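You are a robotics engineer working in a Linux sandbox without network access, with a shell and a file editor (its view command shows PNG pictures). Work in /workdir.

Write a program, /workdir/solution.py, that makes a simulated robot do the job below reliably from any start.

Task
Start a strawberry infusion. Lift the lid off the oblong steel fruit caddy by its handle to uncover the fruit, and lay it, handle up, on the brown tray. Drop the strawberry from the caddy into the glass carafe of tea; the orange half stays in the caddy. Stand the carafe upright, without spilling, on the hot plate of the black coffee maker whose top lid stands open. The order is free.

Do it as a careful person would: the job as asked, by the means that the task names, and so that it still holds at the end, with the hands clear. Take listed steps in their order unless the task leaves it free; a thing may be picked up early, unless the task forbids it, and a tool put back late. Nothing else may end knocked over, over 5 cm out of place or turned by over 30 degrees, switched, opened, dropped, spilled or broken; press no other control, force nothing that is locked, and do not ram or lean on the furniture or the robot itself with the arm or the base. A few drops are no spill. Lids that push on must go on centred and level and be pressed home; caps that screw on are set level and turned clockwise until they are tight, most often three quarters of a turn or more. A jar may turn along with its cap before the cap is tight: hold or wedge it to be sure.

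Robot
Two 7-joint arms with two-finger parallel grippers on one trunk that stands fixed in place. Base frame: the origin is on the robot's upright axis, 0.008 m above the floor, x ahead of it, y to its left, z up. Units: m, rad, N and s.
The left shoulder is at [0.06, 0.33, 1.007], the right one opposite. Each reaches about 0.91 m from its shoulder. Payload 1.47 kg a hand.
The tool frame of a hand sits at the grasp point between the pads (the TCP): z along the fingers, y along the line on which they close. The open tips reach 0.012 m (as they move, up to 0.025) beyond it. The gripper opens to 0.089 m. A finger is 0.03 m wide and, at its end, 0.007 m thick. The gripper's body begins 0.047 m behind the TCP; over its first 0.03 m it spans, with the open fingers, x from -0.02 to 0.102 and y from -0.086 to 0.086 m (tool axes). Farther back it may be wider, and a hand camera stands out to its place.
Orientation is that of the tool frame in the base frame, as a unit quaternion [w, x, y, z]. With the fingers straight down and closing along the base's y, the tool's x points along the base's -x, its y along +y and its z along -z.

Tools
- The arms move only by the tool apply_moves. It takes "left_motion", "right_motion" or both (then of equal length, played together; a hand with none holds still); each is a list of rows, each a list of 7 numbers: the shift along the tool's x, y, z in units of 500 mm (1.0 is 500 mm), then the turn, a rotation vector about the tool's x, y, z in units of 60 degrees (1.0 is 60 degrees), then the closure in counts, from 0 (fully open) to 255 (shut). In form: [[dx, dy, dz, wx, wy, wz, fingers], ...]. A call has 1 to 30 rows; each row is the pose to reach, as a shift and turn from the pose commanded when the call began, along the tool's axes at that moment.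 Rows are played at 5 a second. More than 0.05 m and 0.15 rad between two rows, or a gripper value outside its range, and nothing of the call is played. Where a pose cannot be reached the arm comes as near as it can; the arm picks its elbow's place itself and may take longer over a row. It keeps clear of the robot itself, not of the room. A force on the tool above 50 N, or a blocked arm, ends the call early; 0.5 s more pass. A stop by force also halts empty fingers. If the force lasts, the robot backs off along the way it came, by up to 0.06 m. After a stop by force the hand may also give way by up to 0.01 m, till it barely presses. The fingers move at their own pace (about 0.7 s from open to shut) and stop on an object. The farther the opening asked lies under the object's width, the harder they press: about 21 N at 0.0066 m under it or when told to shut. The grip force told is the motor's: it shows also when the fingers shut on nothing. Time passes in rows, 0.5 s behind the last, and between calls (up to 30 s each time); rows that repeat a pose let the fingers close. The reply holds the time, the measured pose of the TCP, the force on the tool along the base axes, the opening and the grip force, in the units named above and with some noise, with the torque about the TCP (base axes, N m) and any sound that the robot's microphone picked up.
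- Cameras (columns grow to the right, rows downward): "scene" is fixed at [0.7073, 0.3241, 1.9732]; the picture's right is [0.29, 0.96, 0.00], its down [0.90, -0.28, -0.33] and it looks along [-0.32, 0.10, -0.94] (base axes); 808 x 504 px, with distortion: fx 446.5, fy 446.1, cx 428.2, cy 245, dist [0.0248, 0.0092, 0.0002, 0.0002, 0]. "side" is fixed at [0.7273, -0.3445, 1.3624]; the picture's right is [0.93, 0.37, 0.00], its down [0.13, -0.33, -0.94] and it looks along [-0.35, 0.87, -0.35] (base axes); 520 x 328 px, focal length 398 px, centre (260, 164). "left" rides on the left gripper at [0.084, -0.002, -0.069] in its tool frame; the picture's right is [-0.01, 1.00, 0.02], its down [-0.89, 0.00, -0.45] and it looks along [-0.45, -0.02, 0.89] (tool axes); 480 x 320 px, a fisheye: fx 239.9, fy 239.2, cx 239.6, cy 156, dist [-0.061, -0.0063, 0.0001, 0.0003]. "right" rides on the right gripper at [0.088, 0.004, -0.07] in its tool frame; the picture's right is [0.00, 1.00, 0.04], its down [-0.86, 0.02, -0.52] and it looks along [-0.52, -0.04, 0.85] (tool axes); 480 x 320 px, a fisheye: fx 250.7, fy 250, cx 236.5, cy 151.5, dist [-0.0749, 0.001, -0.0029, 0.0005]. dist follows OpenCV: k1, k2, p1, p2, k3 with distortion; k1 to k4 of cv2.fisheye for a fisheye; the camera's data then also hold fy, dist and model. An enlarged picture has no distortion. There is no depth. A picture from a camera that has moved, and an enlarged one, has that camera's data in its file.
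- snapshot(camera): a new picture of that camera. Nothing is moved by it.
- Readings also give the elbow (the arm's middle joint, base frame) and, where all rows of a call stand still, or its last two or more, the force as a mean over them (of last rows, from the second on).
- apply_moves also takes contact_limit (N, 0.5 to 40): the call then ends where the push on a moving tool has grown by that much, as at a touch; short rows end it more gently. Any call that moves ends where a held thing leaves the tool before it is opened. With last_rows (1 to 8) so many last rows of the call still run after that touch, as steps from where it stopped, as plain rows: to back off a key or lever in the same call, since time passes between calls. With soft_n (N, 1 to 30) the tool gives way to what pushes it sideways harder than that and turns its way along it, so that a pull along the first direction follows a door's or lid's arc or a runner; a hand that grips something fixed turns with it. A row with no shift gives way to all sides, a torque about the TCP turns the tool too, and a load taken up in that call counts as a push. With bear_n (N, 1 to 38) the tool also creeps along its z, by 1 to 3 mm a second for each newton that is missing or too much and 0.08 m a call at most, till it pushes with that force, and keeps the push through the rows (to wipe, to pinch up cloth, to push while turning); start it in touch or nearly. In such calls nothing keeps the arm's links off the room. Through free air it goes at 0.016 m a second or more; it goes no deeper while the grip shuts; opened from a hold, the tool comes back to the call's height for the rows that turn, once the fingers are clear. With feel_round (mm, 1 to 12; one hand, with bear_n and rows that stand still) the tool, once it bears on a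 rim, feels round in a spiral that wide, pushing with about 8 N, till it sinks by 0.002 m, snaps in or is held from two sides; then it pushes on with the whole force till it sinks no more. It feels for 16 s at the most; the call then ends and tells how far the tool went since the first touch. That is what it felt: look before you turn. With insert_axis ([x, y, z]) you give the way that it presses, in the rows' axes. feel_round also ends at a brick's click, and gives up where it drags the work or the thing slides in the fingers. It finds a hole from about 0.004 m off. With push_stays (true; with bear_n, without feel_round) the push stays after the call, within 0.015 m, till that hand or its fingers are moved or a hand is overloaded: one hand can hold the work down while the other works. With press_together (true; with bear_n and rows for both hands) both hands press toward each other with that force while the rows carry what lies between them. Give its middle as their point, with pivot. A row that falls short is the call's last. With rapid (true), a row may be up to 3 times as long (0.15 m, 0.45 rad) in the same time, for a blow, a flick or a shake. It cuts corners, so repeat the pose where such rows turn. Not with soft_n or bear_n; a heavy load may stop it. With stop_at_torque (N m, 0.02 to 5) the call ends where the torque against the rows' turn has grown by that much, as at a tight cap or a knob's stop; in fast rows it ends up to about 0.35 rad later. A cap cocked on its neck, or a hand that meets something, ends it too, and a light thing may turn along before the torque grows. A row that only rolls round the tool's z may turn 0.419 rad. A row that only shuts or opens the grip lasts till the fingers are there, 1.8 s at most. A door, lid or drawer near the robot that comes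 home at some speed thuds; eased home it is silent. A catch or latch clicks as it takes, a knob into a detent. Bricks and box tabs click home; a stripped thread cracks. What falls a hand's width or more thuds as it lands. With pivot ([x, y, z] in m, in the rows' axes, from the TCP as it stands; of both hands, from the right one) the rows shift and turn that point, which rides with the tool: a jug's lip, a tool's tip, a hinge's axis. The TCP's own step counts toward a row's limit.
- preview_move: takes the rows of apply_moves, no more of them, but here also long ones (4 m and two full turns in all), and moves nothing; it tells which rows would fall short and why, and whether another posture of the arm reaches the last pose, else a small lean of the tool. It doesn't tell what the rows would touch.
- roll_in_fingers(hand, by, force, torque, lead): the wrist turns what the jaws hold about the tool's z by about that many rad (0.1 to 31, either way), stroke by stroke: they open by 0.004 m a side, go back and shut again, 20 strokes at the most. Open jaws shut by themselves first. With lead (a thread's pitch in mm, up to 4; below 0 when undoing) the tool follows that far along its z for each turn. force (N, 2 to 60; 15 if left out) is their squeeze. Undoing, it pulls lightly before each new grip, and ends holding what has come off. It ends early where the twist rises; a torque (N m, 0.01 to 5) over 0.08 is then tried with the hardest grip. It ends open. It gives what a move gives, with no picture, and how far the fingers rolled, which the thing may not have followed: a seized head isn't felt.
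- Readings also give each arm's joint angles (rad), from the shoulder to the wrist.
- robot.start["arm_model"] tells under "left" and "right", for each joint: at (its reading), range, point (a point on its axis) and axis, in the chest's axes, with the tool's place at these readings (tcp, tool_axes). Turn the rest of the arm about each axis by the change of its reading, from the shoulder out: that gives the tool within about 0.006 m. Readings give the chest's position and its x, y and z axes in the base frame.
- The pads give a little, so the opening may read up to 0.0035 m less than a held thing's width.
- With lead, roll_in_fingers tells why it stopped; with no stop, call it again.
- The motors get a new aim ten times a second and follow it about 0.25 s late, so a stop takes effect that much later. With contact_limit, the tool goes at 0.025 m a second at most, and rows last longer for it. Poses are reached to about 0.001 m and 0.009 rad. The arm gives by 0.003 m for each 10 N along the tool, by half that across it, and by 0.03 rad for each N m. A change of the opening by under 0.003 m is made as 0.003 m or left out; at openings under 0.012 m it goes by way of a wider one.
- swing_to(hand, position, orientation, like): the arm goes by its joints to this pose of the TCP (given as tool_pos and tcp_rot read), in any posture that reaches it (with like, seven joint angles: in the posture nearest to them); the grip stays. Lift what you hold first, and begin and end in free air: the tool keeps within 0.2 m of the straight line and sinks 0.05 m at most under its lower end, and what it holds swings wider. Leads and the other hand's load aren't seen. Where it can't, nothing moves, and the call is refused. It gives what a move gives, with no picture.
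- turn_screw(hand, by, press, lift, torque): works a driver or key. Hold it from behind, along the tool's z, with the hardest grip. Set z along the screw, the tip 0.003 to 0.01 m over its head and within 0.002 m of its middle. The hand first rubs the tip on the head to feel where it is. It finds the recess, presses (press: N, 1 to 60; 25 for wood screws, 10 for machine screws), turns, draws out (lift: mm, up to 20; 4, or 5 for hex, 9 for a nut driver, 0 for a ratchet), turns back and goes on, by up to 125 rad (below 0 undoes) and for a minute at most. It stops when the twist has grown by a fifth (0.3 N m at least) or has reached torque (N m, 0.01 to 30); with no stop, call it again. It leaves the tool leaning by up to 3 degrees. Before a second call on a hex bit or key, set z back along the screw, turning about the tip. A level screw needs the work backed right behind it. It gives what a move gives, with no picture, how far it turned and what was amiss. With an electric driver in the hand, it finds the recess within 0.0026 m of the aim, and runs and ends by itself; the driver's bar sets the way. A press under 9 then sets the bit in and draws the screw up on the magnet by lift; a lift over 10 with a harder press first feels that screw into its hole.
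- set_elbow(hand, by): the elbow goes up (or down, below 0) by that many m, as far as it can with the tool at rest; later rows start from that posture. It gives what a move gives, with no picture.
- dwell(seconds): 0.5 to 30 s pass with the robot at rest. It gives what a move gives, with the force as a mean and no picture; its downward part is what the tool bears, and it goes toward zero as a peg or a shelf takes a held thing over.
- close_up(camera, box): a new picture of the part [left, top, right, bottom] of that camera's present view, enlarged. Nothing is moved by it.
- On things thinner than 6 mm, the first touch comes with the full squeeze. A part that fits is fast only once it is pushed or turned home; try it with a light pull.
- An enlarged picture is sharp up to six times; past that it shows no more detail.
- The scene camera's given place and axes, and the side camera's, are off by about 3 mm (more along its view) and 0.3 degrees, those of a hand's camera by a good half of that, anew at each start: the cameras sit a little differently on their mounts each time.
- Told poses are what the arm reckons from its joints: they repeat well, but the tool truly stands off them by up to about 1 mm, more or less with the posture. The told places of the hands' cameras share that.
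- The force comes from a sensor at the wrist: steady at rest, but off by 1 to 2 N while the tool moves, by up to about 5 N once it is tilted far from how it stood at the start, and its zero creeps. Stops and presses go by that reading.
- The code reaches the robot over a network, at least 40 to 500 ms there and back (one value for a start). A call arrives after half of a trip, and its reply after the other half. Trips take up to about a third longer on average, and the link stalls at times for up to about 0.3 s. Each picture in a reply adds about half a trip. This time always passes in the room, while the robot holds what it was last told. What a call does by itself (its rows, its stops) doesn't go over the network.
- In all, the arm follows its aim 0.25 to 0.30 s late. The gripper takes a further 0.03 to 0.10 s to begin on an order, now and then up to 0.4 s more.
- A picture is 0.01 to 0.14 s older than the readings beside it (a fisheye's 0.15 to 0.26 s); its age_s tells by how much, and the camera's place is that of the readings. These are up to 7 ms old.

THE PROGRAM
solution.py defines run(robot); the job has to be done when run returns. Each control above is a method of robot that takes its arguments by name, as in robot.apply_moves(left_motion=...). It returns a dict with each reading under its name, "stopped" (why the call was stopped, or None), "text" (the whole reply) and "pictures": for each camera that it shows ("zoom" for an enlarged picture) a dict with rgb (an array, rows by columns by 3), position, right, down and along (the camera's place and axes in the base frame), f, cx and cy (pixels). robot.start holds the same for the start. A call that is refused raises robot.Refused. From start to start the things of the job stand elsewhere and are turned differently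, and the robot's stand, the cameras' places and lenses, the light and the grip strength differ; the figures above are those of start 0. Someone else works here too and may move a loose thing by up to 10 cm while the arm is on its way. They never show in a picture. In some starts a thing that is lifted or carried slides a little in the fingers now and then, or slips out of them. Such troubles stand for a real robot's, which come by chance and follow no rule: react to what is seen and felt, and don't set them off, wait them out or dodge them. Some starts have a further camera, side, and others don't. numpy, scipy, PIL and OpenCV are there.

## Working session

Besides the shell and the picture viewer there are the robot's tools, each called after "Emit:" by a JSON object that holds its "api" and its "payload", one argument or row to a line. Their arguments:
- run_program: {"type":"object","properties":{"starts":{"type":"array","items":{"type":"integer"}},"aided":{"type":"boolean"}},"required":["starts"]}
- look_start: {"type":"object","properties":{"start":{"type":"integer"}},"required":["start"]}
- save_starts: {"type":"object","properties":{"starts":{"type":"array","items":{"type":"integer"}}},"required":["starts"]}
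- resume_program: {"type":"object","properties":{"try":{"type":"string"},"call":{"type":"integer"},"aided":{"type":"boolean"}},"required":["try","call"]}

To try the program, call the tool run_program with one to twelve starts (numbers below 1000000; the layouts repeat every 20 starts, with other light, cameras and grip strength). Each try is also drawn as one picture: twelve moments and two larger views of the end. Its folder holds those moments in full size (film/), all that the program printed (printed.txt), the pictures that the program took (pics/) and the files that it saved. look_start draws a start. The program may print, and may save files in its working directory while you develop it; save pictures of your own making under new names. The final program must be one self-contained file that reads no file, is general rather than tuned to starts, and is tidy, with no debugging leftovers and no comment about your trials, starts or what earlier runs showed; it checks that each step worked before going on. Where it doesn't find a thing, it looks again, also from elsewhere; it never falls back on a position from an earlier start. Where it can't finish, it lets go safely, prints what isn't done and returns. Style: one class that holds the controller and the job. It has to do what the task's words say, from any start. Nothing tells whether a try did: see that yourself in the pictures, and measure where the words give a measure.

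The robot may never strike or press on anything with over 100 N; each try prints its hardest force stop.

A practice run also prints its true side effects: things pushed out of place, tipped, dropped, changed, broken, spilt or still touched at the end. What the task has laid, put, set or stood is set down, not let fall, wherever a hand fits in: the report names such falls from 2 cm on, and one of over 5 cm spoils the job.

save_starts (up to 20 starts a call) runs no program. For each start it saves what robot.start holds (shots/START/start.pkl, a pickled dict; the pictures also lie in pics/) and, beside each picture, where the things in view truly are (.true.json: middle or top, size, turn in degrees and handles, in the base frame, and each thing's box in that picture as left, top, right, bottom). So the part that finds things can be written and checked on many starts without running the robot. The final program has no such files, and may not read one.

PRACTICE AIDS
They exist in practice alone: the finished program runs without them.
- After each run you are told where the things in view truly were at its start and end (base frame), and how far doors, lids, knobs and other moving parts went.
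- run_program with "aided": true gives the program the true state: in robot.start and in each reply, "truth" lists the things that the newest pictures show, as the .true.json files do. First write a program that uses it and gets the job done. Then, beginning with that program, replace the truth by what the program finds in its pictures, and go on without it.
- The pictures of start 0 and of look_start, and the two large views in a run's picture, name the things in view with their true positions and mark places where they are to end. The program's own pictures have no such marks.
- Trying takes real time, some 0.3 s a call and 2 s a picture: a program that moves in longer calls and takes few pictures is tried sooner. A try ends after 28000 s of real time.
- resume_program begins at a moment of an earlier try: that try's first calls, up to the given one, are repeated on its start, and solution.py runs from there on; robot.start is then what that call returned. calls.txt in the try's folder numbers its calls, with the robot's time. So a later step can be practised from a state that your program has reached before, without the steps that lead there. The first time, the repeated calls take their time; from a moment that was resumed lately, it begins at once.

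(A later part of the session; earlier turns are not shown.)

```bash
cd /workdir; ls runs | tail -20; wc -l src/*; cat dev/berry.sh; sh dev/berry.sh runs/045_start101 | head -150
```

```text
041_start49
042_start49
043_start49
044_start27
044_start31
044_start34
044_start42
044_start49
045_start100
045_start101
045_start102
045_start103
045_start104
045_start105
045_start106
045_start107
045_start108
045_start109
045_start110
045_start111
   72 src/1_head.py
  359 src/3_core.py
   90 src/4_see.py
  138 src/5_fit.py
   58 src/5b_fruit.py
  114 src/5c_find.py
  436 src/6_job.py
 1267 total
awk '/fit strawberry near/{p=1} p{print} /^release strawberry/{p=0}' $1/trace.txt | sed -E 's/ q \[.*//; s/apply //; s/ +/ /g' | cut -c1-130
fit strawberry near [ 0.615 -0.069 0.867 -0.064 0. ] score 0.86 err [ 2.8 -0.3 0.9 4.3]
 .222.6 l 25 [ 0.607 -0.07 0.928] F [-0.6, 0.3, 0.1] gap 0.0483 0.1
feel 0.0000
 .229.8 l 28 [ 0.613 -0.068 0.893] F [-0.5, 0.1, 0.5] gap 0.0483 0.2
 STOP stopped in row 25 (left hand): the force on the tool changed by as much as 
 .233.0 l 6 [ 0.613 -0.068 0.893] F [-0.5, 0.4, 0.7] gap 0.0483 0.0
 STOP stopped in row 4 (left hand): the force on the tool changed by as much as w
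 .236.0 l 6 [ 0.614 -0.069 0.893] F [-0.6, 0.4, 0.9] gap 0.0483 0.1
 STOP stopped in row 4 (left hand): the force on the tool changed by as much as w
 .239.0 l 6 [ 0.614 -0.069 0.893] F [-0.6, 0.5, 0.8] gap 0.0483 0.0
 STOP stopped in row 4 (left hand): the force on the tool changed by as much as w
feel 0.0086
 .241.5 l 1 [ 0.613 -0.069 0.896] F [-0.9, 0.0, 0.0] gap 0.0483 0.0
askew -12
pinch strawberry gap 0.0483 grip 0.0 tcp [ 1.4 -0.7 30.2] tilt 0 z 4 off [-221. -327.]
 .245.0 l 1 [ 0.613 -0.069 0.897] F [-0.6, -0.7, 2.0] gap 0.0248 13.3
 .245.8 l 3 [ 0.614 -0.068 0.897] F [-0.5, 0.0, 0.0] gap 0.0292 0.0
 STOP stopped in row 1 (left hand): the held thing left the tool; the commanded p
 .246.9 l 1 [ 0.614 -0.068 0.896] F [-0.7, 0.1, 0.0] gap 0.0292 0.1
 .248.2 l 1 [ 0.614 -0.069 0.896] F [-0.6, 0.0, 0.0] gap 0.0481 0.0
 .249.5 l 1 [ 0.614 -0.069 0.896] F [-0.7, -0.2, -0.3] gap 0.0265 1.4
 .251.0 l 3 [ 0.613 -0.069 0.901] F [-0.7, 0.1, -0.2] gap 0.0265 1.2
 .252.4 l 3 [ 0.613 -0.069 0.896] F [-0.6, 0.2, -0.3] gap 0.0265 1.4
 .253.7 l 1 [ 0.613 -0.069 0.896] F [-0.6, 0.2, 0.1] gap 0.0483 0.1
 .255.5 l 1 [ 0.613 -0.069 0.896] F [-0.7, 0.2, -0.2] gap 0.0336 0.6
 .256.3 l 3 [ 0.613 -0.069 0.896] F [-0.6, 0.1, 0.1] gap 0.0239 0.6
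 STOP stopped in row 1 (left hand): the held thing left the tool; the commanded p
 .257.5 l 1 [ 0.613 -0.068 0.896] F [-0.7, 0.2, -0.2] gap 0.0239 1.0
 .258.8 l 1 [ 0.613 -0.069 0.896] F [-0.5, -0.1, -0.2] gap 0.0481 0.1
release strawberry gap 0.0481 grip 0.1 tcp [ 2.1 -1. 30.3] tilt 1 z 4 off [-222. -327.]
fit strawberry near [ 0.614 -0.069 0.867 -0.125 0. ] score 0.71 err [ 2.9 -0.2 1.1 0.9]
 .312.1 l 25 [ 0.606 -0.07 0.928] F [-0.9, 0.2, 0.1] gap 0.0477 0.1
feel 0.0000
 .319.5 l 28 [ 0.612 -0.069 0.894] F [-0.9, 0.8, 0.7] gap 0.0477 0.1
 STOP stopped in row 26 (left hand): the force on the tool changed by as much as 
 .322.8 l 6 [ 0.612 -0.069 0.894] F [-0.6, 0.4, 0.5] gap 0.0477 0.0
 STOP stopped in row 4 (left hand): the force on the tool changed by as much as w
 .325.8 l 6 [ 0.612 -0.069 0.894] F [-0.9, 0.8, 0.7] gap 0.0477 0.0
 STOP stopped in row 4 (left hand): the force on the tool changed by as much as w
 .328.6 l 6 [ 0.613 -0.069 0.893] F [-1.0, 0.4, 0.9] gap 0.0477 0.1
 STOP stopped in row 3 (left hand): the force on the tool changed by as much as w
feel 0.0081
 .331.1 l 1 [ 0.613 -0.069 0.896] F [-1.1, 0.3, 0.1] gap 0.0477 0.0
askew -12
pinch strawberry gap 0.0477 grip 0.0 tcp [ 1.2 -0.8 30.2] tilt 1 z 4 off [-222. -327.]
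 .333.8 l 1 [ 0.612 -0.069 0.896] F [-0.9, 0.4, 0.0] gap 0.0288 0.2
 .335.2 l 3 [ 0.612 -0.069 0.902] F [-1.1, 0.1, 0.1] gap 0.0288 0.0
 .336.7 l 3 [ 0.612 -0.069 0.896] F [-1.0, 0.3, 0.2] gap 0.0288 0.1
 .338.2 l 1 [ 0.612 -0.069 0.896] F [-0.8, 0.3, 0.4] gap 0.0477 0.0
 .339.7 l 1 [ 0.612 -0.069 0.896] F [-0.9, 0.0, 0.3] gap 0.0269 0.0
 .341.1 l 3 [ 0.612 -0.07 0.901] F [-0.9, 0.2, 0.1] gap 0.0269 0.0
 .342.6 l 3 [ 0.612 -0.068 0.896] F [-1.1, 0.5, 0.2] gap 0.0269 0.0
 .343.9 l 1 [ 0.612 -0.068 0.896] F [-1.0, 0.4, 0.3] gap 0.0477 0.1
 .345.3 l 1 [ 0.612 -0.069 0.896] F [-0.8, 0.3, 0.4] gap 0.0239 1.1
 .346.8 l 3 [ 0.612 -0.069 0.901] F [-0.9, 0.3, -0.1] gap 0.0239 0.6
 .348.3 l 3 [ 0.612 -0.07 0.897] F [-1.0, -0.1, 0.0] gap 0.0239 0.4
 .349.6 l 1 [ 0.612 -0.07 0.896] F [-1.0, 0.1, 0.3] gap 0.0481 0.2
release strawberry gap 0.0481 grip 0.2 tcp [ 2. 0.7 30.5] tilt 1 z 4 off [-223. -330.]
fit strawberry near [ 0.613 -0.07 0.867 -0.121 0. ] score 0.70 err [3.4 0.5 1.1 1.1]
 .404.0 l 26 [ 0.606 -0.072 0.929] F [-1.0, 0.6, 0.6] gap 0.0481 0.1
feel 0.0000
 .411.5 l 28 [ 0.612 -0.07 0.893] F [-1.1, 0.9, 1.3] gap 0.0481 0.1
 STOP stopped in row 26 (left hand): the force on the tool changed by as much as 
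 .414.4 l 6 [ 0.612 -0.07 0.893] F [-1.0, 1.1, 1.6] gap 0.0481 0.0
 STOP stopped in row 4 (left hand): the force on the tool changed by as much as w
 .417.6 l 5 [ 0.612 -0.071 0.893] F [-1.2, 0.9, 1.1] gap 0.0481 0.1
 STOP stopped in row 4 (left hand): the force on the tool changed by as much as w
 .420.6 l 6 [ 0.612 -0.07 0.893] F [-1.2, 1.1, 1.1] gap 0.0481 0.1
 STOP stopped in row 4 (left hand): the force on the tool changed by as much as w
feel 0.0084
 .423.1 l 1 [ 0.611 -0.071 0.895] F [-1.0, 0.5, 0.2] gap 0.0481 0.2
askew -11
pinch strawberry gap 0.0481 grip 0.0 tcp [ 1.2 -0.2 30.2] tilt 1 z 4 off [-223. -330.]
 .425.8 l 1 [ 0.611 -0.07 0.896] F [-1.2, 0.4, 0.5] gap 0.0292 0.0
 .427.2 l 3 [ 0.611 -0.07 0.901] F [-1.1, 0.6, 0.2] gap 0.0292 0.1
 .428.7 l 3 [ 0.611 -0.07 0.897] F [-1.2, 0.4, 0.5] gap 0.0292 0.1
 .430.0 l 1 [ 0.611 -0.07 0.897] F [-1.1, 0.6, 0.4] gap 0.0481 0.0
 .431.2 l 1 [ 0.611 -0.07 0.897] F [-0.9, 0.4, 0.4] gap 0.026 0.0
 .432.7 l 3 [ 0.611 -0.07 0.901] F [-0.9, 0.4, 0.4] gap 0.026 0.1
 .434.1 l 3 [ 0.611 -0.071 0.895] F [-1.2, 0.4, 0.2] gap 0.026 0.0
 .435.4 l 1 [ 0.611 -0.071 0.895] F [-1.1, 0.6, 0.3] gap 0.0481 0.1
 .436.7 l 1 [ 0.611 -0.071 0.895] F [-1.0, 0.6, 0.2] gap 0.0244 0.5
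 .438.1 l 3 [ 0.612 -0.07 0.902] F [-1.0, 0.3, 0.5] gap 0.0239 0.0
 .439.8 l 3 [ 0.611 -0.07 0.896] F [-0.8, 0.4, 0.7] gap 0.0239 0.4
 .441.1 l 1 [ 0.611 -0.07 0.896] F [-1.1, 0.5, 0.6] gap 0.0481 0.0
release strawberry gap 0.0481 grip 0.0 tcp [ 0.9 1.1 30.2] tilt 1 z 4 off [-222. -330.]
fit strawberry near [ 0.613 -0.071 0.867 -0.041 0. ] score 0.71 err [ 3.1 -0.3 1.2 0.6]
 .492.8 l 26 [ 0.605 -0.073 0.928] F [-1.1, 0.5, 0.5] gap 0.0483 0.0
feel 0.0000
 .500.5 l 28 [ 0.613 -0.072 0.893] F [-1.5, 1.1, 1.3] gap 0.0483 0.1
 STOP stopped in row 26 (left hand): the force on the tool changed by as much as 
 .503.6 l 6 [ 0.612 -0.073 0.893] F [-1.3, 0.6, 0.9] gap 0.0483 0.0
 STOP stopped in row 4 (left hand): the force on the tool changed by as much as w
 .506.6 l 6 [ 0.613 -0.072 0.893] F [-1.3, 0.4, 1.1] gap 0.0483 0.4
 STOP stopped in row 4 (left hand): the force on the tool changed by as much as w
 .509.7 l 6 [ 0.613 -0.072 0.893] F [-1.4, 0.6, 1.0] gap 0.0483 0.4
 STOP stopped in row 4 (left hand): the force on the tool changed by as much as w
feel 0.0083
 .512.1 l 1 [ 0.612 -0.072 0.896] F [-1.5, 0.7, 0.5] gap 0.0483 0.0
askew -12
pinch strawberry gap 0.0483 grip 0.1 tcp [ 2.5 -1.3 30.3] tilt 1 z 4 off [-222. -330.]
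 .515.1 l 1 [ 0.612 -0.072 0.896] F [-1.5, 0.9, 0.4] gap 0.0283 0.1
 .516.6 l 3 [ 0.613 -0.072 0.901] F [-1.7, 0.7, 0.4] gap 0.0283 0.1
 .518.0 l 3 [ 0.613 -0.072 0.896] F [-1.3, 0.5, 0.4] gap 0.0283 0.0
 .519.3 l 1 [ 0.613 -0.072 0.896] F [-1.4, 0.7, 0.2] gap 0.0483 0.1
 .520.7 l 1 [ 0.613 -0.072 0.896] F [-1.3, 0.6, 0.3] gap 0.0265 0.1
 .522.2 l 3 [ 0.613 -0.073 0.902] F [-1.3, 0.7, 0.3] gap 0.0265 0.0
 .523.7 l 3 [ 0.612 -0.072 0.896] F [-1.5, 0.7, 0.4] gap 0.0265 0.0
 .524.9 l 1 [ 0.612 -0.072 0.896] F [-1.4, 0.6, 0.4] gap 0.0483 0.1
 .526.4 l 1 [ 0.612 -0.072 0.896] F [-1.6, 0.8, 0.6] gap 0.0244 0.0
 .527.9 l 3 [ 0.613 -0.073 0.901] F [-1.2, 0.4, 0.5] gap 0.0244 0.1
 .529.4 l 3 [ 0.612 -0.073 0.896] F [-1.2, 0.7, 0.4] gap 0.0244 0.0
 .530.7 l 1 [ 0.612 -0.073 0.896] F [-1.4, 0.7, 0.5] gap 0.0483 0.0
release strawberry gap 0.0483 grip 0.0 tcp [ 1.8 0.4 30.2] tilt 1 z 4 off [-222. -332.]
fit strawberry near [ 0.613 -0.073 0.867 0.012 0. ] score 0.71 err [ 2.8 -0.1 1.1 2.7]
 .583.9 l 26 [ 0.605 -0.075 0.928] F [-1.6, 0.6, 0.6] gap 0.0483 0.0
feel 0.0000
 .591.6 l 28 [ 0.612 -0.074 0.894] F [-1.7, 1.0, 1.4] gap 0.0483 0.0
 STOP stopped in row 26 (left hand): the force on the tool changed by as much as 
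 .594.5 l 6 [ 0.612 -0.074 0.894] F [-1.4, 1.3, 1.4] gap 0.0483 0.1
 STOP stopped in row 4 (left hand): the force on the tool changed by as much as w
 .597.5 l 6 [ 0.612 -0.074 0.894] F [-1.2, 0.6, 1.0] gap 0.0483 0.2
 STOP stopped in row 4 (left hand): the force on the tool changed by as much as w
 .600.5 l 6 [ 0.612 -0.074 0.894] F [-1.3, 1.4, 1.7] gap 0.0483 0.1
 STOP stopped in row 4 (left hand): the force on the tool changed by as much as w
feel 0.0081
 .603.0 l 1 [ 0.612 -0.074 0.897] F [-1.7, 0.6, 0.4] gap 0.0483 0.1
askew -23
pinch strawberry gap 0.0483 grip 0.0 tcp [ 1.6 -1.3 30.8] tilt 1 z 4 off [-222. -332.]
 .605.7 l 1 [ 0.612 -0.074 0.897] F [-1.7, 0.7, 0.5] gap 0.0283 0.1
 .607.1 l 3 [ 0.612 -0.074 0.901] F [-1.4, 0.7, 0.3] gap 0.0283 0.1
 .608.6 l 3 [ 0.612 -0.075 0.897] F [-1.6, 0.6, 0.5] gap 0.0283 0.1
 .609.8 l 1 [ 0.612 -0.075 0.897] F [-1.6, 0.6, 0.5] gap 0.0483 0.1
 .611.3 l 1 [ 0.612 -0.075 0.897] F [-1.4, 0.9, 0.5] gap 0.0265 0.0
 .612.7 l 3 [ 0.612 -0.074 0.902] F [-1.8, 0.7, 0.3] gap 0.0265 0.1
 .614.2 l 3 [ 0.611 -0.074 0.896] F [-1.8, 0.6, 0.5] gap 0.0265 0.1
 .615.7 l 1 [ 0.611 -0.074 0.896] F [-1.6, 0.6, 0.5] gap 0.0483 0.0
 .617.1 l 1 [ 0.611 -0.074 0.896] F [-1.5, 0.7, 0.3] gap 0.0244 0.6
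 .618.6 l 3 [ 0.612 -0.074 0.902] F [-1.5, 0.7, 0.3] gap 0.0244 0.1
 .620.0 l 3 [ 0.612 -0.075 0.897] F [-1.6, 0.5, 0.3] gap 0.0244 0.1
 .621.5 l 1 [ 0.612 -0.075 0.897] F [-1.5, 0.7, 0.3] gap 0.0483 0.1
release strawberry gap 0.0483 grip 0.1 tcp [ 3.8 -0.3 30.7] tilt 1 z 4 off [-224. -334.]
fit strawberry near [ 0.611 -0.075 0.867 -0.116 0. ] score 0.70 err [ 3.5 -0.2 1.3 1.4]
 .676.9 l 25 [ 0.604 -0.077 0.928] F [-1.7, 0.6, -0.2] gap 0.0483 0.2
feel 0.0000
 .684.4 l 28 [ 0.611 -0.076 0.893] F [-1.7, 1.0, 0.8] gap 0.0483 0.0
 STOP stopped in row 27 (left hand): the force on the tool changed by as much as 
 .687.7 l 6 [ 0.611 -0.076 0.893] F [-1.6, 1.0, 0.7] gap 0.0483 0.0
 STOP stopped in row 4 (left hand): the force on the tool changed by as much as w
 .690.6 l 6 [ 0.611 -0.076 0.893] F [-1.6, 0.8, 0.8] gap 0.0483 0.0
```

```bash
cd /workdir; cat src/1_head.py; cat src/6_job.py
```

```text
"""Start a strawberry infusion with a two-armed robot.

The caddy's lid is laid on the tray, the strawberry is dropped into the carafe,
and the carafe is stood on the hot plate of the coffee maker with the open top.

Lengths are in metres and angles in radians, in the base frame.  The place of a
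thing is (x, y, z of its foot, yaw, tilt).  A pose of a tool is a position and a
rotation matrix, and a way is a list of poses; most helpers take whole batches.
"""
import itertools
from types import SimpleNamespace

import cv2
import numpy as np
from scipy.spatial.transform import Rotation

X, Y, UP = np.eye(3)
DEG = np.pi / 180


class Infusion:
    """The controller of both arms and the job that they do."""

    HANDS = {"left": 1, "right": -1}
    OPEN = 0.0889                # widest opening of the fingers
    WORKTOP = 0.86               # height at which the counter is first looked for
    APPROACH = 0.055             # length of the straight way in to a handle
    LIFT = 0.018                 # of the carafe over the counter while it is carried
    PLATE_HEIGHT = 0.034         # hot plate over the foot of its coffee maker
    CADDY_HEIGHT = 0.100
    CADDY_FLOOR = 0.004
    TRAY_FLOOR = 0.008
    LID_HALF = np.array([0.0885, 0.158])
    TRAY_HALF = np.array([0.150, 0.210])
    LID_BAR = 0.0315             # middle of the lid's handle over the lid's foot
    RIM_HEIGHT = 0.134           # of the carafe
    RIM_RADIUS = 0.0495
    HANDLE_BAR = np.array([0.072, 0, 0.1215])    # middle of the level top of the carafe's handle
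    BERRY = np.array([0.0195, 0.017, 0.0145])    # half the strawberry's length, width and height
    STRADDLE = 0.048             # opening with which the fingers go round the strawberry
    PINCH = 0.0289               # opening at which they hold it with about 6 N

    # What the hands keep clear of, as upright prisms in each thing's own frame:
    # (middle x, half x, half y, corner radius, foot, top, flare, wall if hollow).
    MAKER_SOLIDS = [(0, .080, .074, .025, 0, .034, 0, 0), (-.088, .012, .010, 0, 0, .025, 0, 0),
                    (0, .017, .017, .017, .174, .258, .58, 0), (0, .066, .066, .066, .258, .29, 0, 0),
                    (.135, .063, .062, .010, 0, .290, 0, 0)]
    SOLIDS = {
        "maker": MAKER_SOLIDS + [(.22, .04, .075, 0, .28, .57, 0, 0)],
        "shut maker": MAKER_SOLIDS + [(.046, .14, .075, .03, .28, .315, 0, 0)],
        "carafe": [(0, .043, .043, .043, 0, .100, 0, .022), (0, .043, .043, .043, 0, .134, 0, .009),
                   (.083, .033, .007, .007, .033, .128, 0, 0)],
        "caddy": [(0, .066, .129, .020, 0, .100, .06, .020)],
        "lid": [(0, .0885, .158, 0, 0, .006, 0, 0), (0, .004, .048, .004, 0, .037, 0, 0)],
        "tray": [(0, .150, .210, .030, 0, .018, 0, 0)],
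        "orange": [(0, .037, .037, .037, 0, .036, -.4, 0)],
        "out of view": [(0, .240, .250, 0, 0, .300, 0, 0)],
    }

    # The heights over the counter and the tilts at which a thing may rest.
    RESTS = {"carafe": [(0, 0), (PLATE_HEIGHT, 0)],
             "lid": [(CADDY_HEIGHT, 0), (TRAY_FLOOR, 0), (.055, 36 * DEG), (.055, -36 * DEG)]}

    # The least scores of a fit that count: in a view from afar, and in a close look.
    SCORES = {"maker": (.70, .60), "tray": (.56, .56), "lid": (.55, .54), "caddy": (.15, .30),
              "carafe": (.42, .42), "strawberry": (.40, .55)}

    # Close looks: height and radius of what is looked at, camera distance, and pitches to try.
    LOOKS = {"maker": (.12, .20, .38, (45, 35, 55)), "plate": (.09, .16, .32, (50, 40, 60)),
             "lid": (.02, .20, .30, (10, 25, 40, 55)), "caddy": (.05, .20, .30, (0, 10, 20)),
             "carafe": (.11, .14, .27, (5, 15, 30)), "strawberry": (.01, .18, .28, (0, 15, 30, 45))}

    # ------------------------------------------------------------------ holding things

    def riding(self, places, grip, grip_rot):
        """Ways of a tool that comes in, holds a thing at each of its places, and draws back."""
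        turns = self.axes(places)
        pos, rot = places[..., :3] + (turns @ grip[..., None])[..., 0], turns @ grip_rot
        back = pos - self.APPROACH * rot[..., 2]
        return (np.concatenate([back[:, :1], pos, back[:, -1:]], 1),
                np.concatenate([rot[:, :1], rot, rot[:, -1:]], 1))

    def begin_hold(self, hand, kind, gaps, way_out):
        """Note how the thing between the open fingers lies in them, and how to let it go again."""
        tare = self.steady_force(hand)
        (pos, rot), place = self.pose(hand), self.places[kind]
        self.load = SimpleNamespace(
            hand=hand, kind=kind, gaps=gaps, tare=tare, foot=(place[:3] - pos) @ rot,
            facing=self.heading(place[3]) @ rot, opening=self.opening[hand], way_out=way_out,
            trail=[], height=pos[2])

    def take_handle(self, hand, kind, way, opening, gaps):
        """Grip a handle at the second pose of a way; `gaps` are the bounds of its thickness."""
        self.go_to(hand, *way[0], opening)
        if not self.in_reach(hand, way[1:-1]):
            raise RuntimeError(f"the way of the {kind} is out of reach")
        self.still_there(hand, kind, 0.02)
        if self.feel_to(hand, *way[1]) > 0.004:
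            self.move(hand, way[:1], speed=0.05)
            raise RuntimeError(f"the fingers met something on their way to the {kind}")
        self.begin_hold(hand, kind, gaps, way_out=(self.APPROACH, 0))
        self.set_fingers(hand, 0)
        if not self.holding():
            raise RuntimeError(f"the fingers missed the {kind}")

    def holding(self):
        """Tell whether the load is between the fingers; a grip that has gone slack is tightened first."""
        hand, (least, most) = self.load.hand, self.load.gaps
        if self.grip_force(hand) < 2 and least < self.opening[hand] < most:
            self.set_fingers(hand, self.opening[hand] - 0.0032)
        return least < self.gap(hand) < most and self.grip_force(hand) > 1.5

    def carry(self, way, slack=0.0, **how):
        """Take the load along a way, to within `slack` of its end, and note the way back."""
        hand, kind = self.load.hand, self.load.kind
        self.handled.add(kind)
        for _ in range(3):
            way = [self.pose(hand), *way]
            arrived = self.move(hand, way[1:], **how)
            slid = "held thing" in (self.readings["stopped"] or "")
            corners = np.array([pos for pos, _ in way])
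            spans = np.linalg.norm(corners - self.pose(hand)[0], axis=1)
            detours = spans[:-1] + spans[1:] - np.linalg.norm(np.diff(corners, axis=0), axis=1)
            passed = len(way) - 1 if arrived else detours.argmin() + 1
            self.load.trail += way[:passed]
            if not self.holding():
                raise RuntimeError(f"the {kind} slipped out of the fingers")
            if arrived or spans[-1] < slack:
                return
            if not slid:
                break
            way = way[passed:]
        raise RuntimeError(f"something is in the way of the {kind}")

    def may_rest(self, height):
        """Note that the load can be set down straight below, with the tool at this height."""
        self.load.trail, self.load.height = [], height

    def weight(self):
        """How much of the load the hand bears."""
        return (self.load.tare - self.steady_force(self.load.hand))[2]

    def load_place(self):
        """Where the load is, if it lies in the fingers as it was taken."""
        pos, rot = self.pose(self.load.hand)
        facing = rot @ self.load.facing
        return np.r_[pos + rot @ self.load.foot, np.arctan2(facing[1], facing[0]), 0]

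    def set_down(self):
        """Take the load back to where it can rest, and lower it until it is borne."""
        load = self.load
        self.move(load.hand, load.trail[::-1], speed=0.05)
        pos, rot = self.pose(load.hand)
        lowest = np.r_[pos[:2], load.height - (0 if load.kind == "strawberry" else 0.012)]
        weight = abs(self.weight())
        for _ in range(4):
            arrived = self.move(load.hand, [(lowest, rot)], speed=0.01, contact_limit=2.5 + min(weight, 6))
            weight = self.weight()
            if arrived or weight < 1:
                break

    def release(self):
        """Open the fingers, take them away, and note where the load was left."""
        load, place = self.load, self.load_place()
        place[2] = min(place[2], self.counter + max(self.RESTS.get(load.kind, [(0, 0)]))[0])
        self.load, self.places[load.kind] = None, place
        self.set_fingers(load.hand, load.opening)
        self.draw_back(load.hand, *load.way_out)

    def let_go(self):
        """Leave whatever is held standing safely."""
        if self.load and self.holding():
            self.set_down()
        if self.load:
            self.release()

    # ------------------------------------------------------------------ the lid

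    def lid_track(self, short):
        """Places of the lid, low over all that is in its way, to `short` of the tray's middle."""
        lid, tray = self.places["lid"], self.places["tray"]
        x, y, _ = self.to_local(tray, lid[:3])
        track = np.array([self.beside(tray, *spot) for spot in
                          [(x, y), (x, y / 2), *((along, 0) for along in np.linspace(x, -short, 12))]])
        track[:, 3] = lid[3] + self.wrap(tray[3] - lid[3], np.pi) * np.minimum(np.arange(14) / 2, 1)
        sheet = self.choices(np.linspace(-1, 1, 9), np.linspace(-1, 1, 16), [0]).T * np.r_[self.LID_HALF, 0]
        lifts = np.arange(0.03, 0.2, 0.005)
        free = self.clearance(self.to_world(track, sheet) + lifts[:, None, None, None] * UP,
                              ("lid",)).min(2) > 0.019
        need = np.pad(np.where(free.any(0), lifts[free.argmax(0)], self.CADDY_HEIGHT + 0.02), 1)
        track[:, 2] = self.counter + np.max([need[:-2], need[1:-1], need[2:]], 0)
        track[:3, 2] = np.maximum(track[:3, 2], lid[2] + 0.02)
        ends = np.tile(track[-1], (2, 1))
        ends[:, 2] = self.counter + self.TRAY_FLOOR + np.array([0.02, 0])
        return np.vstack([lid, lid + (0, 0, 0.015, 0, 0), track, ends])

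    def plan_lid(self, hand):
        """Costs and ways from the lid's handle to the tray; the hand leans to reach farther."""
        tracks = np.array([self.lid_track(short) for short in (0, 0.01, 0.02, 0.03, 0.04)])
        which, lean, side = self.choices(range(5), np.arange(-42, 43, 3) * DEG, (-90 * DEG, 90 * DEG))
        grip_rot = self.aim(side, lean)
        depth = np.minimum(0.019, (0.024 - 0.02 * np.abs(np.sin(lean))) / np.cos(lean))
        grip = self.LID_BAR * UP - (self.finger_reach(0.02) - depth)[:, None] * grip_rot[..., 2]
        pos, rot = self.riding(tracks[which.astype(int)], grip[:, None], grip_rot[:, None])
        cost = self.effort(hand, pos, rot, 0.026, 0.005, ("lid", "tray", "counter"))
        return cost + 0.15 * which + 0.5 * lean ** 2, pos, rot

    def lay_lid(self):
        """Tell whether the lid lies on the tray; where it doesn't, take it there."""
        tray = self.sight_tray()
        self.locate("lid")
        self.assume_caddy()
        corners = self.choices((-1, 1), (-1, 1), [0]).T * np.r_[self.LID_HALF, 0]
        corners = self.to_local(tray, self.to_world(self.places["lid"], corners))
        if (np.abs(corners) < np.r_[self.TRAY_HALF - 0.005, 0.025]).all():
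            return True
        for hand in self.nearest_hands(tray):
            cost, pos, rot = self.plan_lid(hand)
            if np.isfinite(cost).any():
                break
        best = self.cheapest(cost, "to take the lid to the tray")
        way = list(zip(pos[best], rot[best]))
        self.take_handle(hand, "lid", way, 0.026, (0.003, 0.012))
        self.carry(way[2:6], speed=0.07)
        self.carry(way[6:-2], speed=0.1)
        self.may_rest(way[-2][0][2])
        self.let_go()
        return False

    # ------------------------------------------------------------------ the carafe

    def carafe_room(self, places, ignore=()):
        """How far the carafe would be from other things at each of the places."""
        ring = self.heading(np.arange(0, 360, 30) * DEG)
        shell = np.vstack([.065 * ring + .045 * UP, .058 * ring + .085 * UP, .05 * ring + .134 * UP,
                           [(.105, 0, .04), (.115, 0, .08), (.10, 0, .125)]])
        return self.clearance(self.to_world(places, shell), ("carafe", "counter", *ignore)).min(-1)

    def plan_carrying(self, hand, tracks, grip, grip_rot):
        """Costs and ways of carrying the carafe along tracks of places, each in its own grip."""
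        pos, rot = self.riding(tracks, grip[:, None], grip_rot[:, None])
        cost = self.effort(hand, pos, rot, 0.03, 0.006, ("carafe",))
        room = self.carafe_room(tracks, ("maker",))
        cost[room.min(1) < np.minimum(room[:, 0] - 0.004, 0.015)] = np.inf
        return cost, pos, rot

    def docking_track(self, start, yaw):
        """Places of the carafe up to the maker, over its base and, lower again, under its filter."""
        maker = self.places["maker"]

        def station(distance, height):
            return np.r_[self.beside(maker, -distance, 0)[:2], self.counter + height, yaw, 0]

        low, high = self.PLATE_HEIGHT + 0.005, self.PLATE_HEIGHT + 0.017
        end = station(0, self.PLATE_HEIGHT)
        if self.apart(start, maker) < 0.09:
            return [start, *np.linspace(start + (0, 0, 0.004, 0, 0), station(0, low), 8), end]
        entry = np.clip(self.apart(start, maker), 0.175, 0.19)
        return [start, *np.linspace(start + (0, 0, self.LIFT, 0, 0), station(entry, self.LIFT), 4),
                station(entry, high), station(0.092, high), station(0.074, low), station(0, low), end]

    def plan_docking(self, hand, starts, turns):
        """Costs, as (start, choice), and ways of taking the carafe onto the hot plate.

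        The hand comes level from either side and hooks one finger through the handle.
        """
        which, turn, side = self.choices(range(len(starts)), turns, (-90 * DEG, 90 * DEG))
        tracks = np.array([self.docking_track(start, start[3] + by)
                           for start, by in zip(starts[which.astype(int)], turn)])
        grip_rot = self.aim(0, 90 * DEG, side)
        grip = self.HANDLE_BAR - 0.006 * grip_rot[..., 2]
        cost, pos, rot = self.plan_carrying(hand, tracks, grip, grip_rot)
        return (cost + 0.2 * np.abs(turn)).reshape(len(starts), -1), pos, rot

    def plan_staging(self, hand, dropper):
        """Costs and ways of standing the carafe before the maker, ready to dock and to drop into.

        The carafe is taken from above: by its handle, or by its rim where that is out of reach.
        """
        start, maker = self.places["carafe"], self.places["maker"]
        distance, aside, yaw = self.choices((0.19, 0.23), np.array([-10, 10, 30]) * DEG,
                                            np.arange(-180, 180, 15) * DEG)
        stages = np.tile(start, (len(yaw), 1))
        stages[:, :2] = maker[:2] - distance[:, None] * self.heading(maker[3] + aside)[:, :2]
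        stages[:, 3] += self.wrap(maker[3] + np.pi + yaw - start[3])
        docking = self.plan_docking(self.nearest_hands(maker)[0], stages, [0])[0].min(1)
        unturned = np.abs(self.wrap(yaw - yaw[docking.argmin()]))
        drawback = np.minimum(docking, 2 + unturned) + 100 * np.maximum(0.04 - self.carafe_room(stages), 0)
        drawback += 40 * np.maximum(self.apart(stages, self.shoulder(dropper)) - 0.78, 0)
        which, around, side = self.choices(np.argsort(drawback)[:60], np.r_[0, 60:301:60] * DEG, (0, np.pi))
        which, by_rim = which.astype(int), around > 0
        tracks = np.linspace(start, stages[which], 6, axis=1)[:, [0, *range(6), 5]]
        tracks[:, 1:-1, 2] += self.LIFT
        rim = (self.RIM_RADIUS - 0.0015) * self.heading(around) + (self.RIM_HEIGHT - 0.002) * UP
        grip = np.where(by_rim[:, None], rim, self.HANDLE_BAR - (0.002, 0, 0.006))
        cost, pos, rot = self.plan_carrying(hand, tracks, grip, self.aim(around + side + by_rim * 90 * DEG))
        return cost + drawback[which] + 2.5 * by_rim, pos, rot

    def move_carafe(self, hand, cost, pos, rot, what):
        """Grip and lift the carafe for the cheapest of some ways; give the rest of that way."""
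        best = self.cheapest(cost, what)
        way = list(zip(pos[best], rot[best]))
        self.take_handle(hand, "carafe", way, 0.03, (0.004, 0.018))
        self.carry(way[2:3], speed=0.025)
        self.check_carafe()
        return way[3:-1]

    def check_carafe(self):
        """Make sure that the lifted carafe hangs free in the hand, over a spot where it may rest."""
        self.may_rest(self.load.height)
        if self.pose(self.load.hand)[0][2] > self.load.height + 0.01 and self.weight() < 3.6:
            raise RuntimeError("the carafe has sunk in the fingers")

    def stage_carafe(self, hand, plan):
        """Turn and shift the carafe on the counter."""
        way = self.move_carafe(hand, *plan, "to turn the carafe")
        self.carry(way[:-1], speed=0.07, spin=0.5)
        self.may_rest(way[-1][0][2])
        self.let_go()

    def stand_carafe(self):
        """Tell whether the carafe stands on the hot plate; where it doesn't, take it a step on."""
        if self.apart(self.places["carafe"], self.places["maker"]) > 0.09:
            self.locate("maker")
        self.locate_carafe()
        carafe, maker = self.places["carafe"], self.places["maker"]
        if self.apart(carafe, maker) < 0.013:
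            return True
        hand = self.nearest_hands(maker)[0]
        (cost,), pos, rot = self.plan_docking(hand, carafe[None], np.arange(-60, 61, 10) * DEG)
        if cost.min() > 0.6 and self.apart(carafe, maker) > 0.09:
            staging = self.plan_staging(hand, hand)
            if staging[0].min() + 0.3 < cost.min():
                self.stage_carafe(hand, staging)
                return False
        way = self.move_carafe(hand, cost, pos, rot, "to the hot plate")
        for leg, speed in ((way[:3], 0.05), (way[3:4], 0.03)):
            self.carry(leg, speed=speed, spin=0.4)
            self.check_carafe()
        self.still_there("scene", "maker", 0.02)
        held = self.load_place()
        seen, score = self.fit("handle", [self.picture(hand)], held, 0.02, 0)
        slide = (seen - held)[:3] * (score > 0.6 and 0.009 < self.apart(seen, held) < 0.03)
        self.carry([(pos - slide, rot) for pos, rot in way[4:-1]], slack=0.04, speed=0.025, contact_limit=8)
        self.may_rest(way[-1][0][2])
        self.let_go()
        return False

    # ------------------------------------------------------------------ the strawberry

    def find_strawberry(self):
        """Look into the caddy and, if the strawberry is not there, all over the counter."""
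        views = self.locate("caddy")
        caddy = self.places["caddy"]
        orange, score = self.fit_orange(views, caddy, 0.17)
        if score > 0.5:
            self.places["orange"] = orange
        berry, score = self.recognise("strawberry", views, caddy, 0.17)
        if score > self.SCORES["strawberry"][1]:
            self.places["strawberry"] = berry
        else:
            self.locate("strawberry")

    def needs_nudge(self):
        """Tell whether the strawberry lies so near the caddy's end that no square grip fits."""
        x, y, _ = np.abs(self.to_local(self.places["caddy"], self.places["strawberry"][:3]))
        return x < 0.066 < y < 0.129 and self.nudges < 2

    def plan_pick(self, hand):
        """The least cost and its way of getting the fingers round the strawberry from above."""
        berry = self.places["strawberry"]
        middle = berry[:3] + self.BERRY[2] * UP
        yaw, lean, toward = self.choices(berry[3] + np.arange(0, 360, 12) * DEG,
                                         np.array([0, 5, 10, 16, 22, 28]) * DEG,
                                         self.bearing(hand, middle) + np.arange(0, 360, 45) * DEG)
        rot = self.aim(yaw, lean, toward)
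        askew, sideways = np.abs(rot[..., 1] @ self.heading(berry[3])), np.abs(rot[:, 2, 1])
        droop = 0.016 * np.abs(rot[:, 2, 0]) + (self.STRADDLE / 2 + 0.007) * sideways
        depth = (self.BERRY[2] - 0.003 - droop) / np.cos(lean)
        grip = middle - (self.finger_reach(0.03) - depth)[:, None] * rot[..., 2]
        near = grip - 0.03 * rot[..., 2]
        pos = np.stack([near + 0.10 * UP, near + 0.03 * UP, near, (near + grip) / 2, grip], 1)
        cost = self.effort(hand, pos, rot[:, None], self.STRADDLE, 0.002, ("counter", "tray"))
        cost += 0.8 * askew ** 2 + 150 * np.maximum(0.009 - depth, 0)
        cost += 3 * (sideways if self.needs_nudge() else np.clip(askew - 0.42, 0, 0.3))
        best = cost.argmin()
        return cost[best], [(point, rot[best]) for point in pos[best, ::2]]

    def plan_drop(self, hand, start, held):
        """Poses with the strawberry, `held` in the tool frame, over and in the carafe's mouth."""
        mouth = self.places["carafe"][:3] + self.RIM_HEIGHT * UP
        toward, side, lean, height = self.choices(
            self.bearing(hand, mouth) + np.arange(-90, 91, 30) * DEG, (0, np.pi),
            np.arange(0, 56, 11) * DEG, (-0.005, 0.005, 0.02))
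        rot = self.aim(toward + side, lean, toward)
        low = mouth + height[:, None] * UP - rot @ held
        pos = np.stack([np.broadcast_to(start[0], low.shape), low + (0.07 - height[:, None]) * UP, low], 1)
        rot = np.stack([np.broadcast_to(start[1], rot.shape), rot, rot], 1)
        cost = self.effort(hand, pos, rot, self.STRADDLE, 0.003) + 8 * height + (0.3 + 0.15 * side) * lean
        cost[(rot[:, 0, :, 0] * rot[:, 1, :, 0]).sum(1) < -0.5] = np.inf
        best = self.cheapest(cost, "to the carafe's mouth")
        return list(zip(pos[best], rot[best]))[1:]

    def straddle_strawberry(self, hand, way):
        """Bring the open fingers round the strawberry, just over what it lies on."""
        (above, rot), (near, _), (grip, _) = way
        self.go_to(hand, above, rot, self.STRADDLE)
        offset = self.still_there(hand, "strawberry", 0.008)
        aside = np.clip(offset @ rot[:, 1], -0.002, 0.002) * rot[:, 1]
        if (self.feel_to(hand, near + aside, rot)
                or self.feel_to(hand, grip + aside + 0.014 * rot[:, 2], rot, 0.008) > 0.024):
            height = max(self.pose(hand)[0][2], near[2])
            self.move(hand, [(np.r_[near[:2], height], rot), (above, rot)], speed=0.06)
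            raise RuntimeError("the fingers met something on their way to the strawberry")
        self.move(hand, [(self.pose(hand)[0] + 0.003 * UP, rot)])

    def nudge_strawberry(self, hand):
        """With the fingers round it, push the strawberry toward the caddy's middle, if there is room to."""
        (pos, rot), berry, caddy = self.pose(hand), self.places["strawberry"], self.places["caddy"]
        x, y, _ = self.to_local(caddy, berry[:3])
        across, part = self.choices(np.linspace(-0.03, 0.03, 7), (1, 0.7, 0.4, 0))
        goals = np.tile(berry, (len(part), 1))
        goals[:, :2] = [self.beside(caddy, spot, 0.04 * np.sign(y))[:2] for spot in across]
        goals[:, 3] += part * self.wrap(caddy[3] - np.arctan2(rot[1, 0], rot[0, 0]), np.pi)
        pos, rot = self.riding(np.linspace(berry, goals, 5, axis=1),
                               self.to_local(berry, pos), self.axes(berry).T @ rot)
        cost = self.effort(hand, pos[:, 2:], rot[:, 2:], self.STRADDLE, 0.001, ("strawberry", "counter"))
        best = np.argmin(cost - part + 10 * np.abs(across - x))
        if not np.isfinite(cost[best]):
            return False
        self.nudges += 1
        self.move(hand, zip(pos[best, 2:-1], rot[best, 2:-1]), speed=0.015, spin=0.25, contact_limit=5)
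        self.draw_back(hand, 0.03, 0.10)
        return True

    def pinch(self, hand):
        """Grip the strawberry too gently to dent it; where it comes loose, grip anew and tighter.

        It is wider when taken askew.  The fingers always close in one go, because
        creeping up on a thing may bring their full squeeze.
        """
        pos, rot = self.pose(hand)
        first = self.PINCH + np.interp(abs(self.load.facing[1]), (0.5, 0.7), (0, 0.002))
        for width in first - np.array([0, 0.0025, 0.005]):
            self.set_fingers(hand, width)
            self.move(hand, [(pos + 0.005 * UP, rot)], speed=0.01)
            if self.grip_force(hand) > 2.8:
                return
            self.move(hand, [(pos, rot)], speed=0.01)
            self.set_fingers(hand, self.STRADDLE)
        raise RuntimeError("the fingers missed the strawberry")

    def drop_strawberry(self):
        """Tell whether the strawberry is in the tea; where it isn't, take it a step on."""
        views = self.locate_carafe()
        if "strawberry" in self.handled and max(map(self.strawberry_in_tea, views)) > 0.35:
            return True
        self.find_strawberry()
        carafe = self.places["carafe"]
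        hands = self.nearest_hands(carafe)
        costs, ways = zip(*map(self.plan_pick, hands))
        too_far = np.array([self.apart(carafe, self.shoulder(hand)) > 0.85 for hand in hands])
        best = self.cheapest(costs + 1.5 * too_far, "to the strawberry")
        hand, way = hands[best], ways[best]
        if too_far[best]:
            self.stage_carafe(hands[0], self.plan_staging(hands[0], hand))
            return False
        above, near, (grip, rot) = way
        held = (self.places["strawberry"][:3] + self.BERRY[2] * UP - grip) @ rot
        hover, low = self.plan_drop(hand, above, held)
        self.straddle_strawberry(hand, way)
        if self.needs_nudge() and self.nudge_strawberry(hand):
            return False
        self.begin_hold(hand, "strawberry", (0.021, 0.044), way_out=(0.03, 0.08))
        self.pinch(hand)
        self.carry([near, (above[0] + 0.04 * UP, rot)], speed=0.08)
        self.carry([hover], speed=0.12)
        self.still_there(hand, "carafe", 0.015)
        self.carry([low], slack=0.012, speed=0.025, contact_limit=4)
        self.load.way_out = (0.03, 0.04)
        self.release()
        return False

    # ------------------------------------------------------------------ the job

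    def achieve(self, step, rounds):
        """Repeat a step until it finds its work done; tell whether it did."""
        for _ in range(rounds):
            try:
                try:
                    if step():
                        return True
                finally:
                    self.let_go()
            except (RuntimeError, self.robot.Refused) as trouble:
                print(f"Trouble: {trouble}.")
        return False

    def run(self):
        steps = {"laying the lid on the tray": (self.lay_lid, 6),
                 "dropping the strawberry into the carafe": (self.drop_strawberry, 9),
                 "standing the carafe on the hot plate": (self.stand_carafe, 9)}
        surveyed = self.achieve(self.survey, 2)
        undone = [name for name, step in steps.items() if not (surveyed and self.achieve(*step))]
        for hand in self.HANDS:
            self.rest(hand)
        print(f"Not done: {'; '.join(undone)}." if undone else "The infusion is started.")
```

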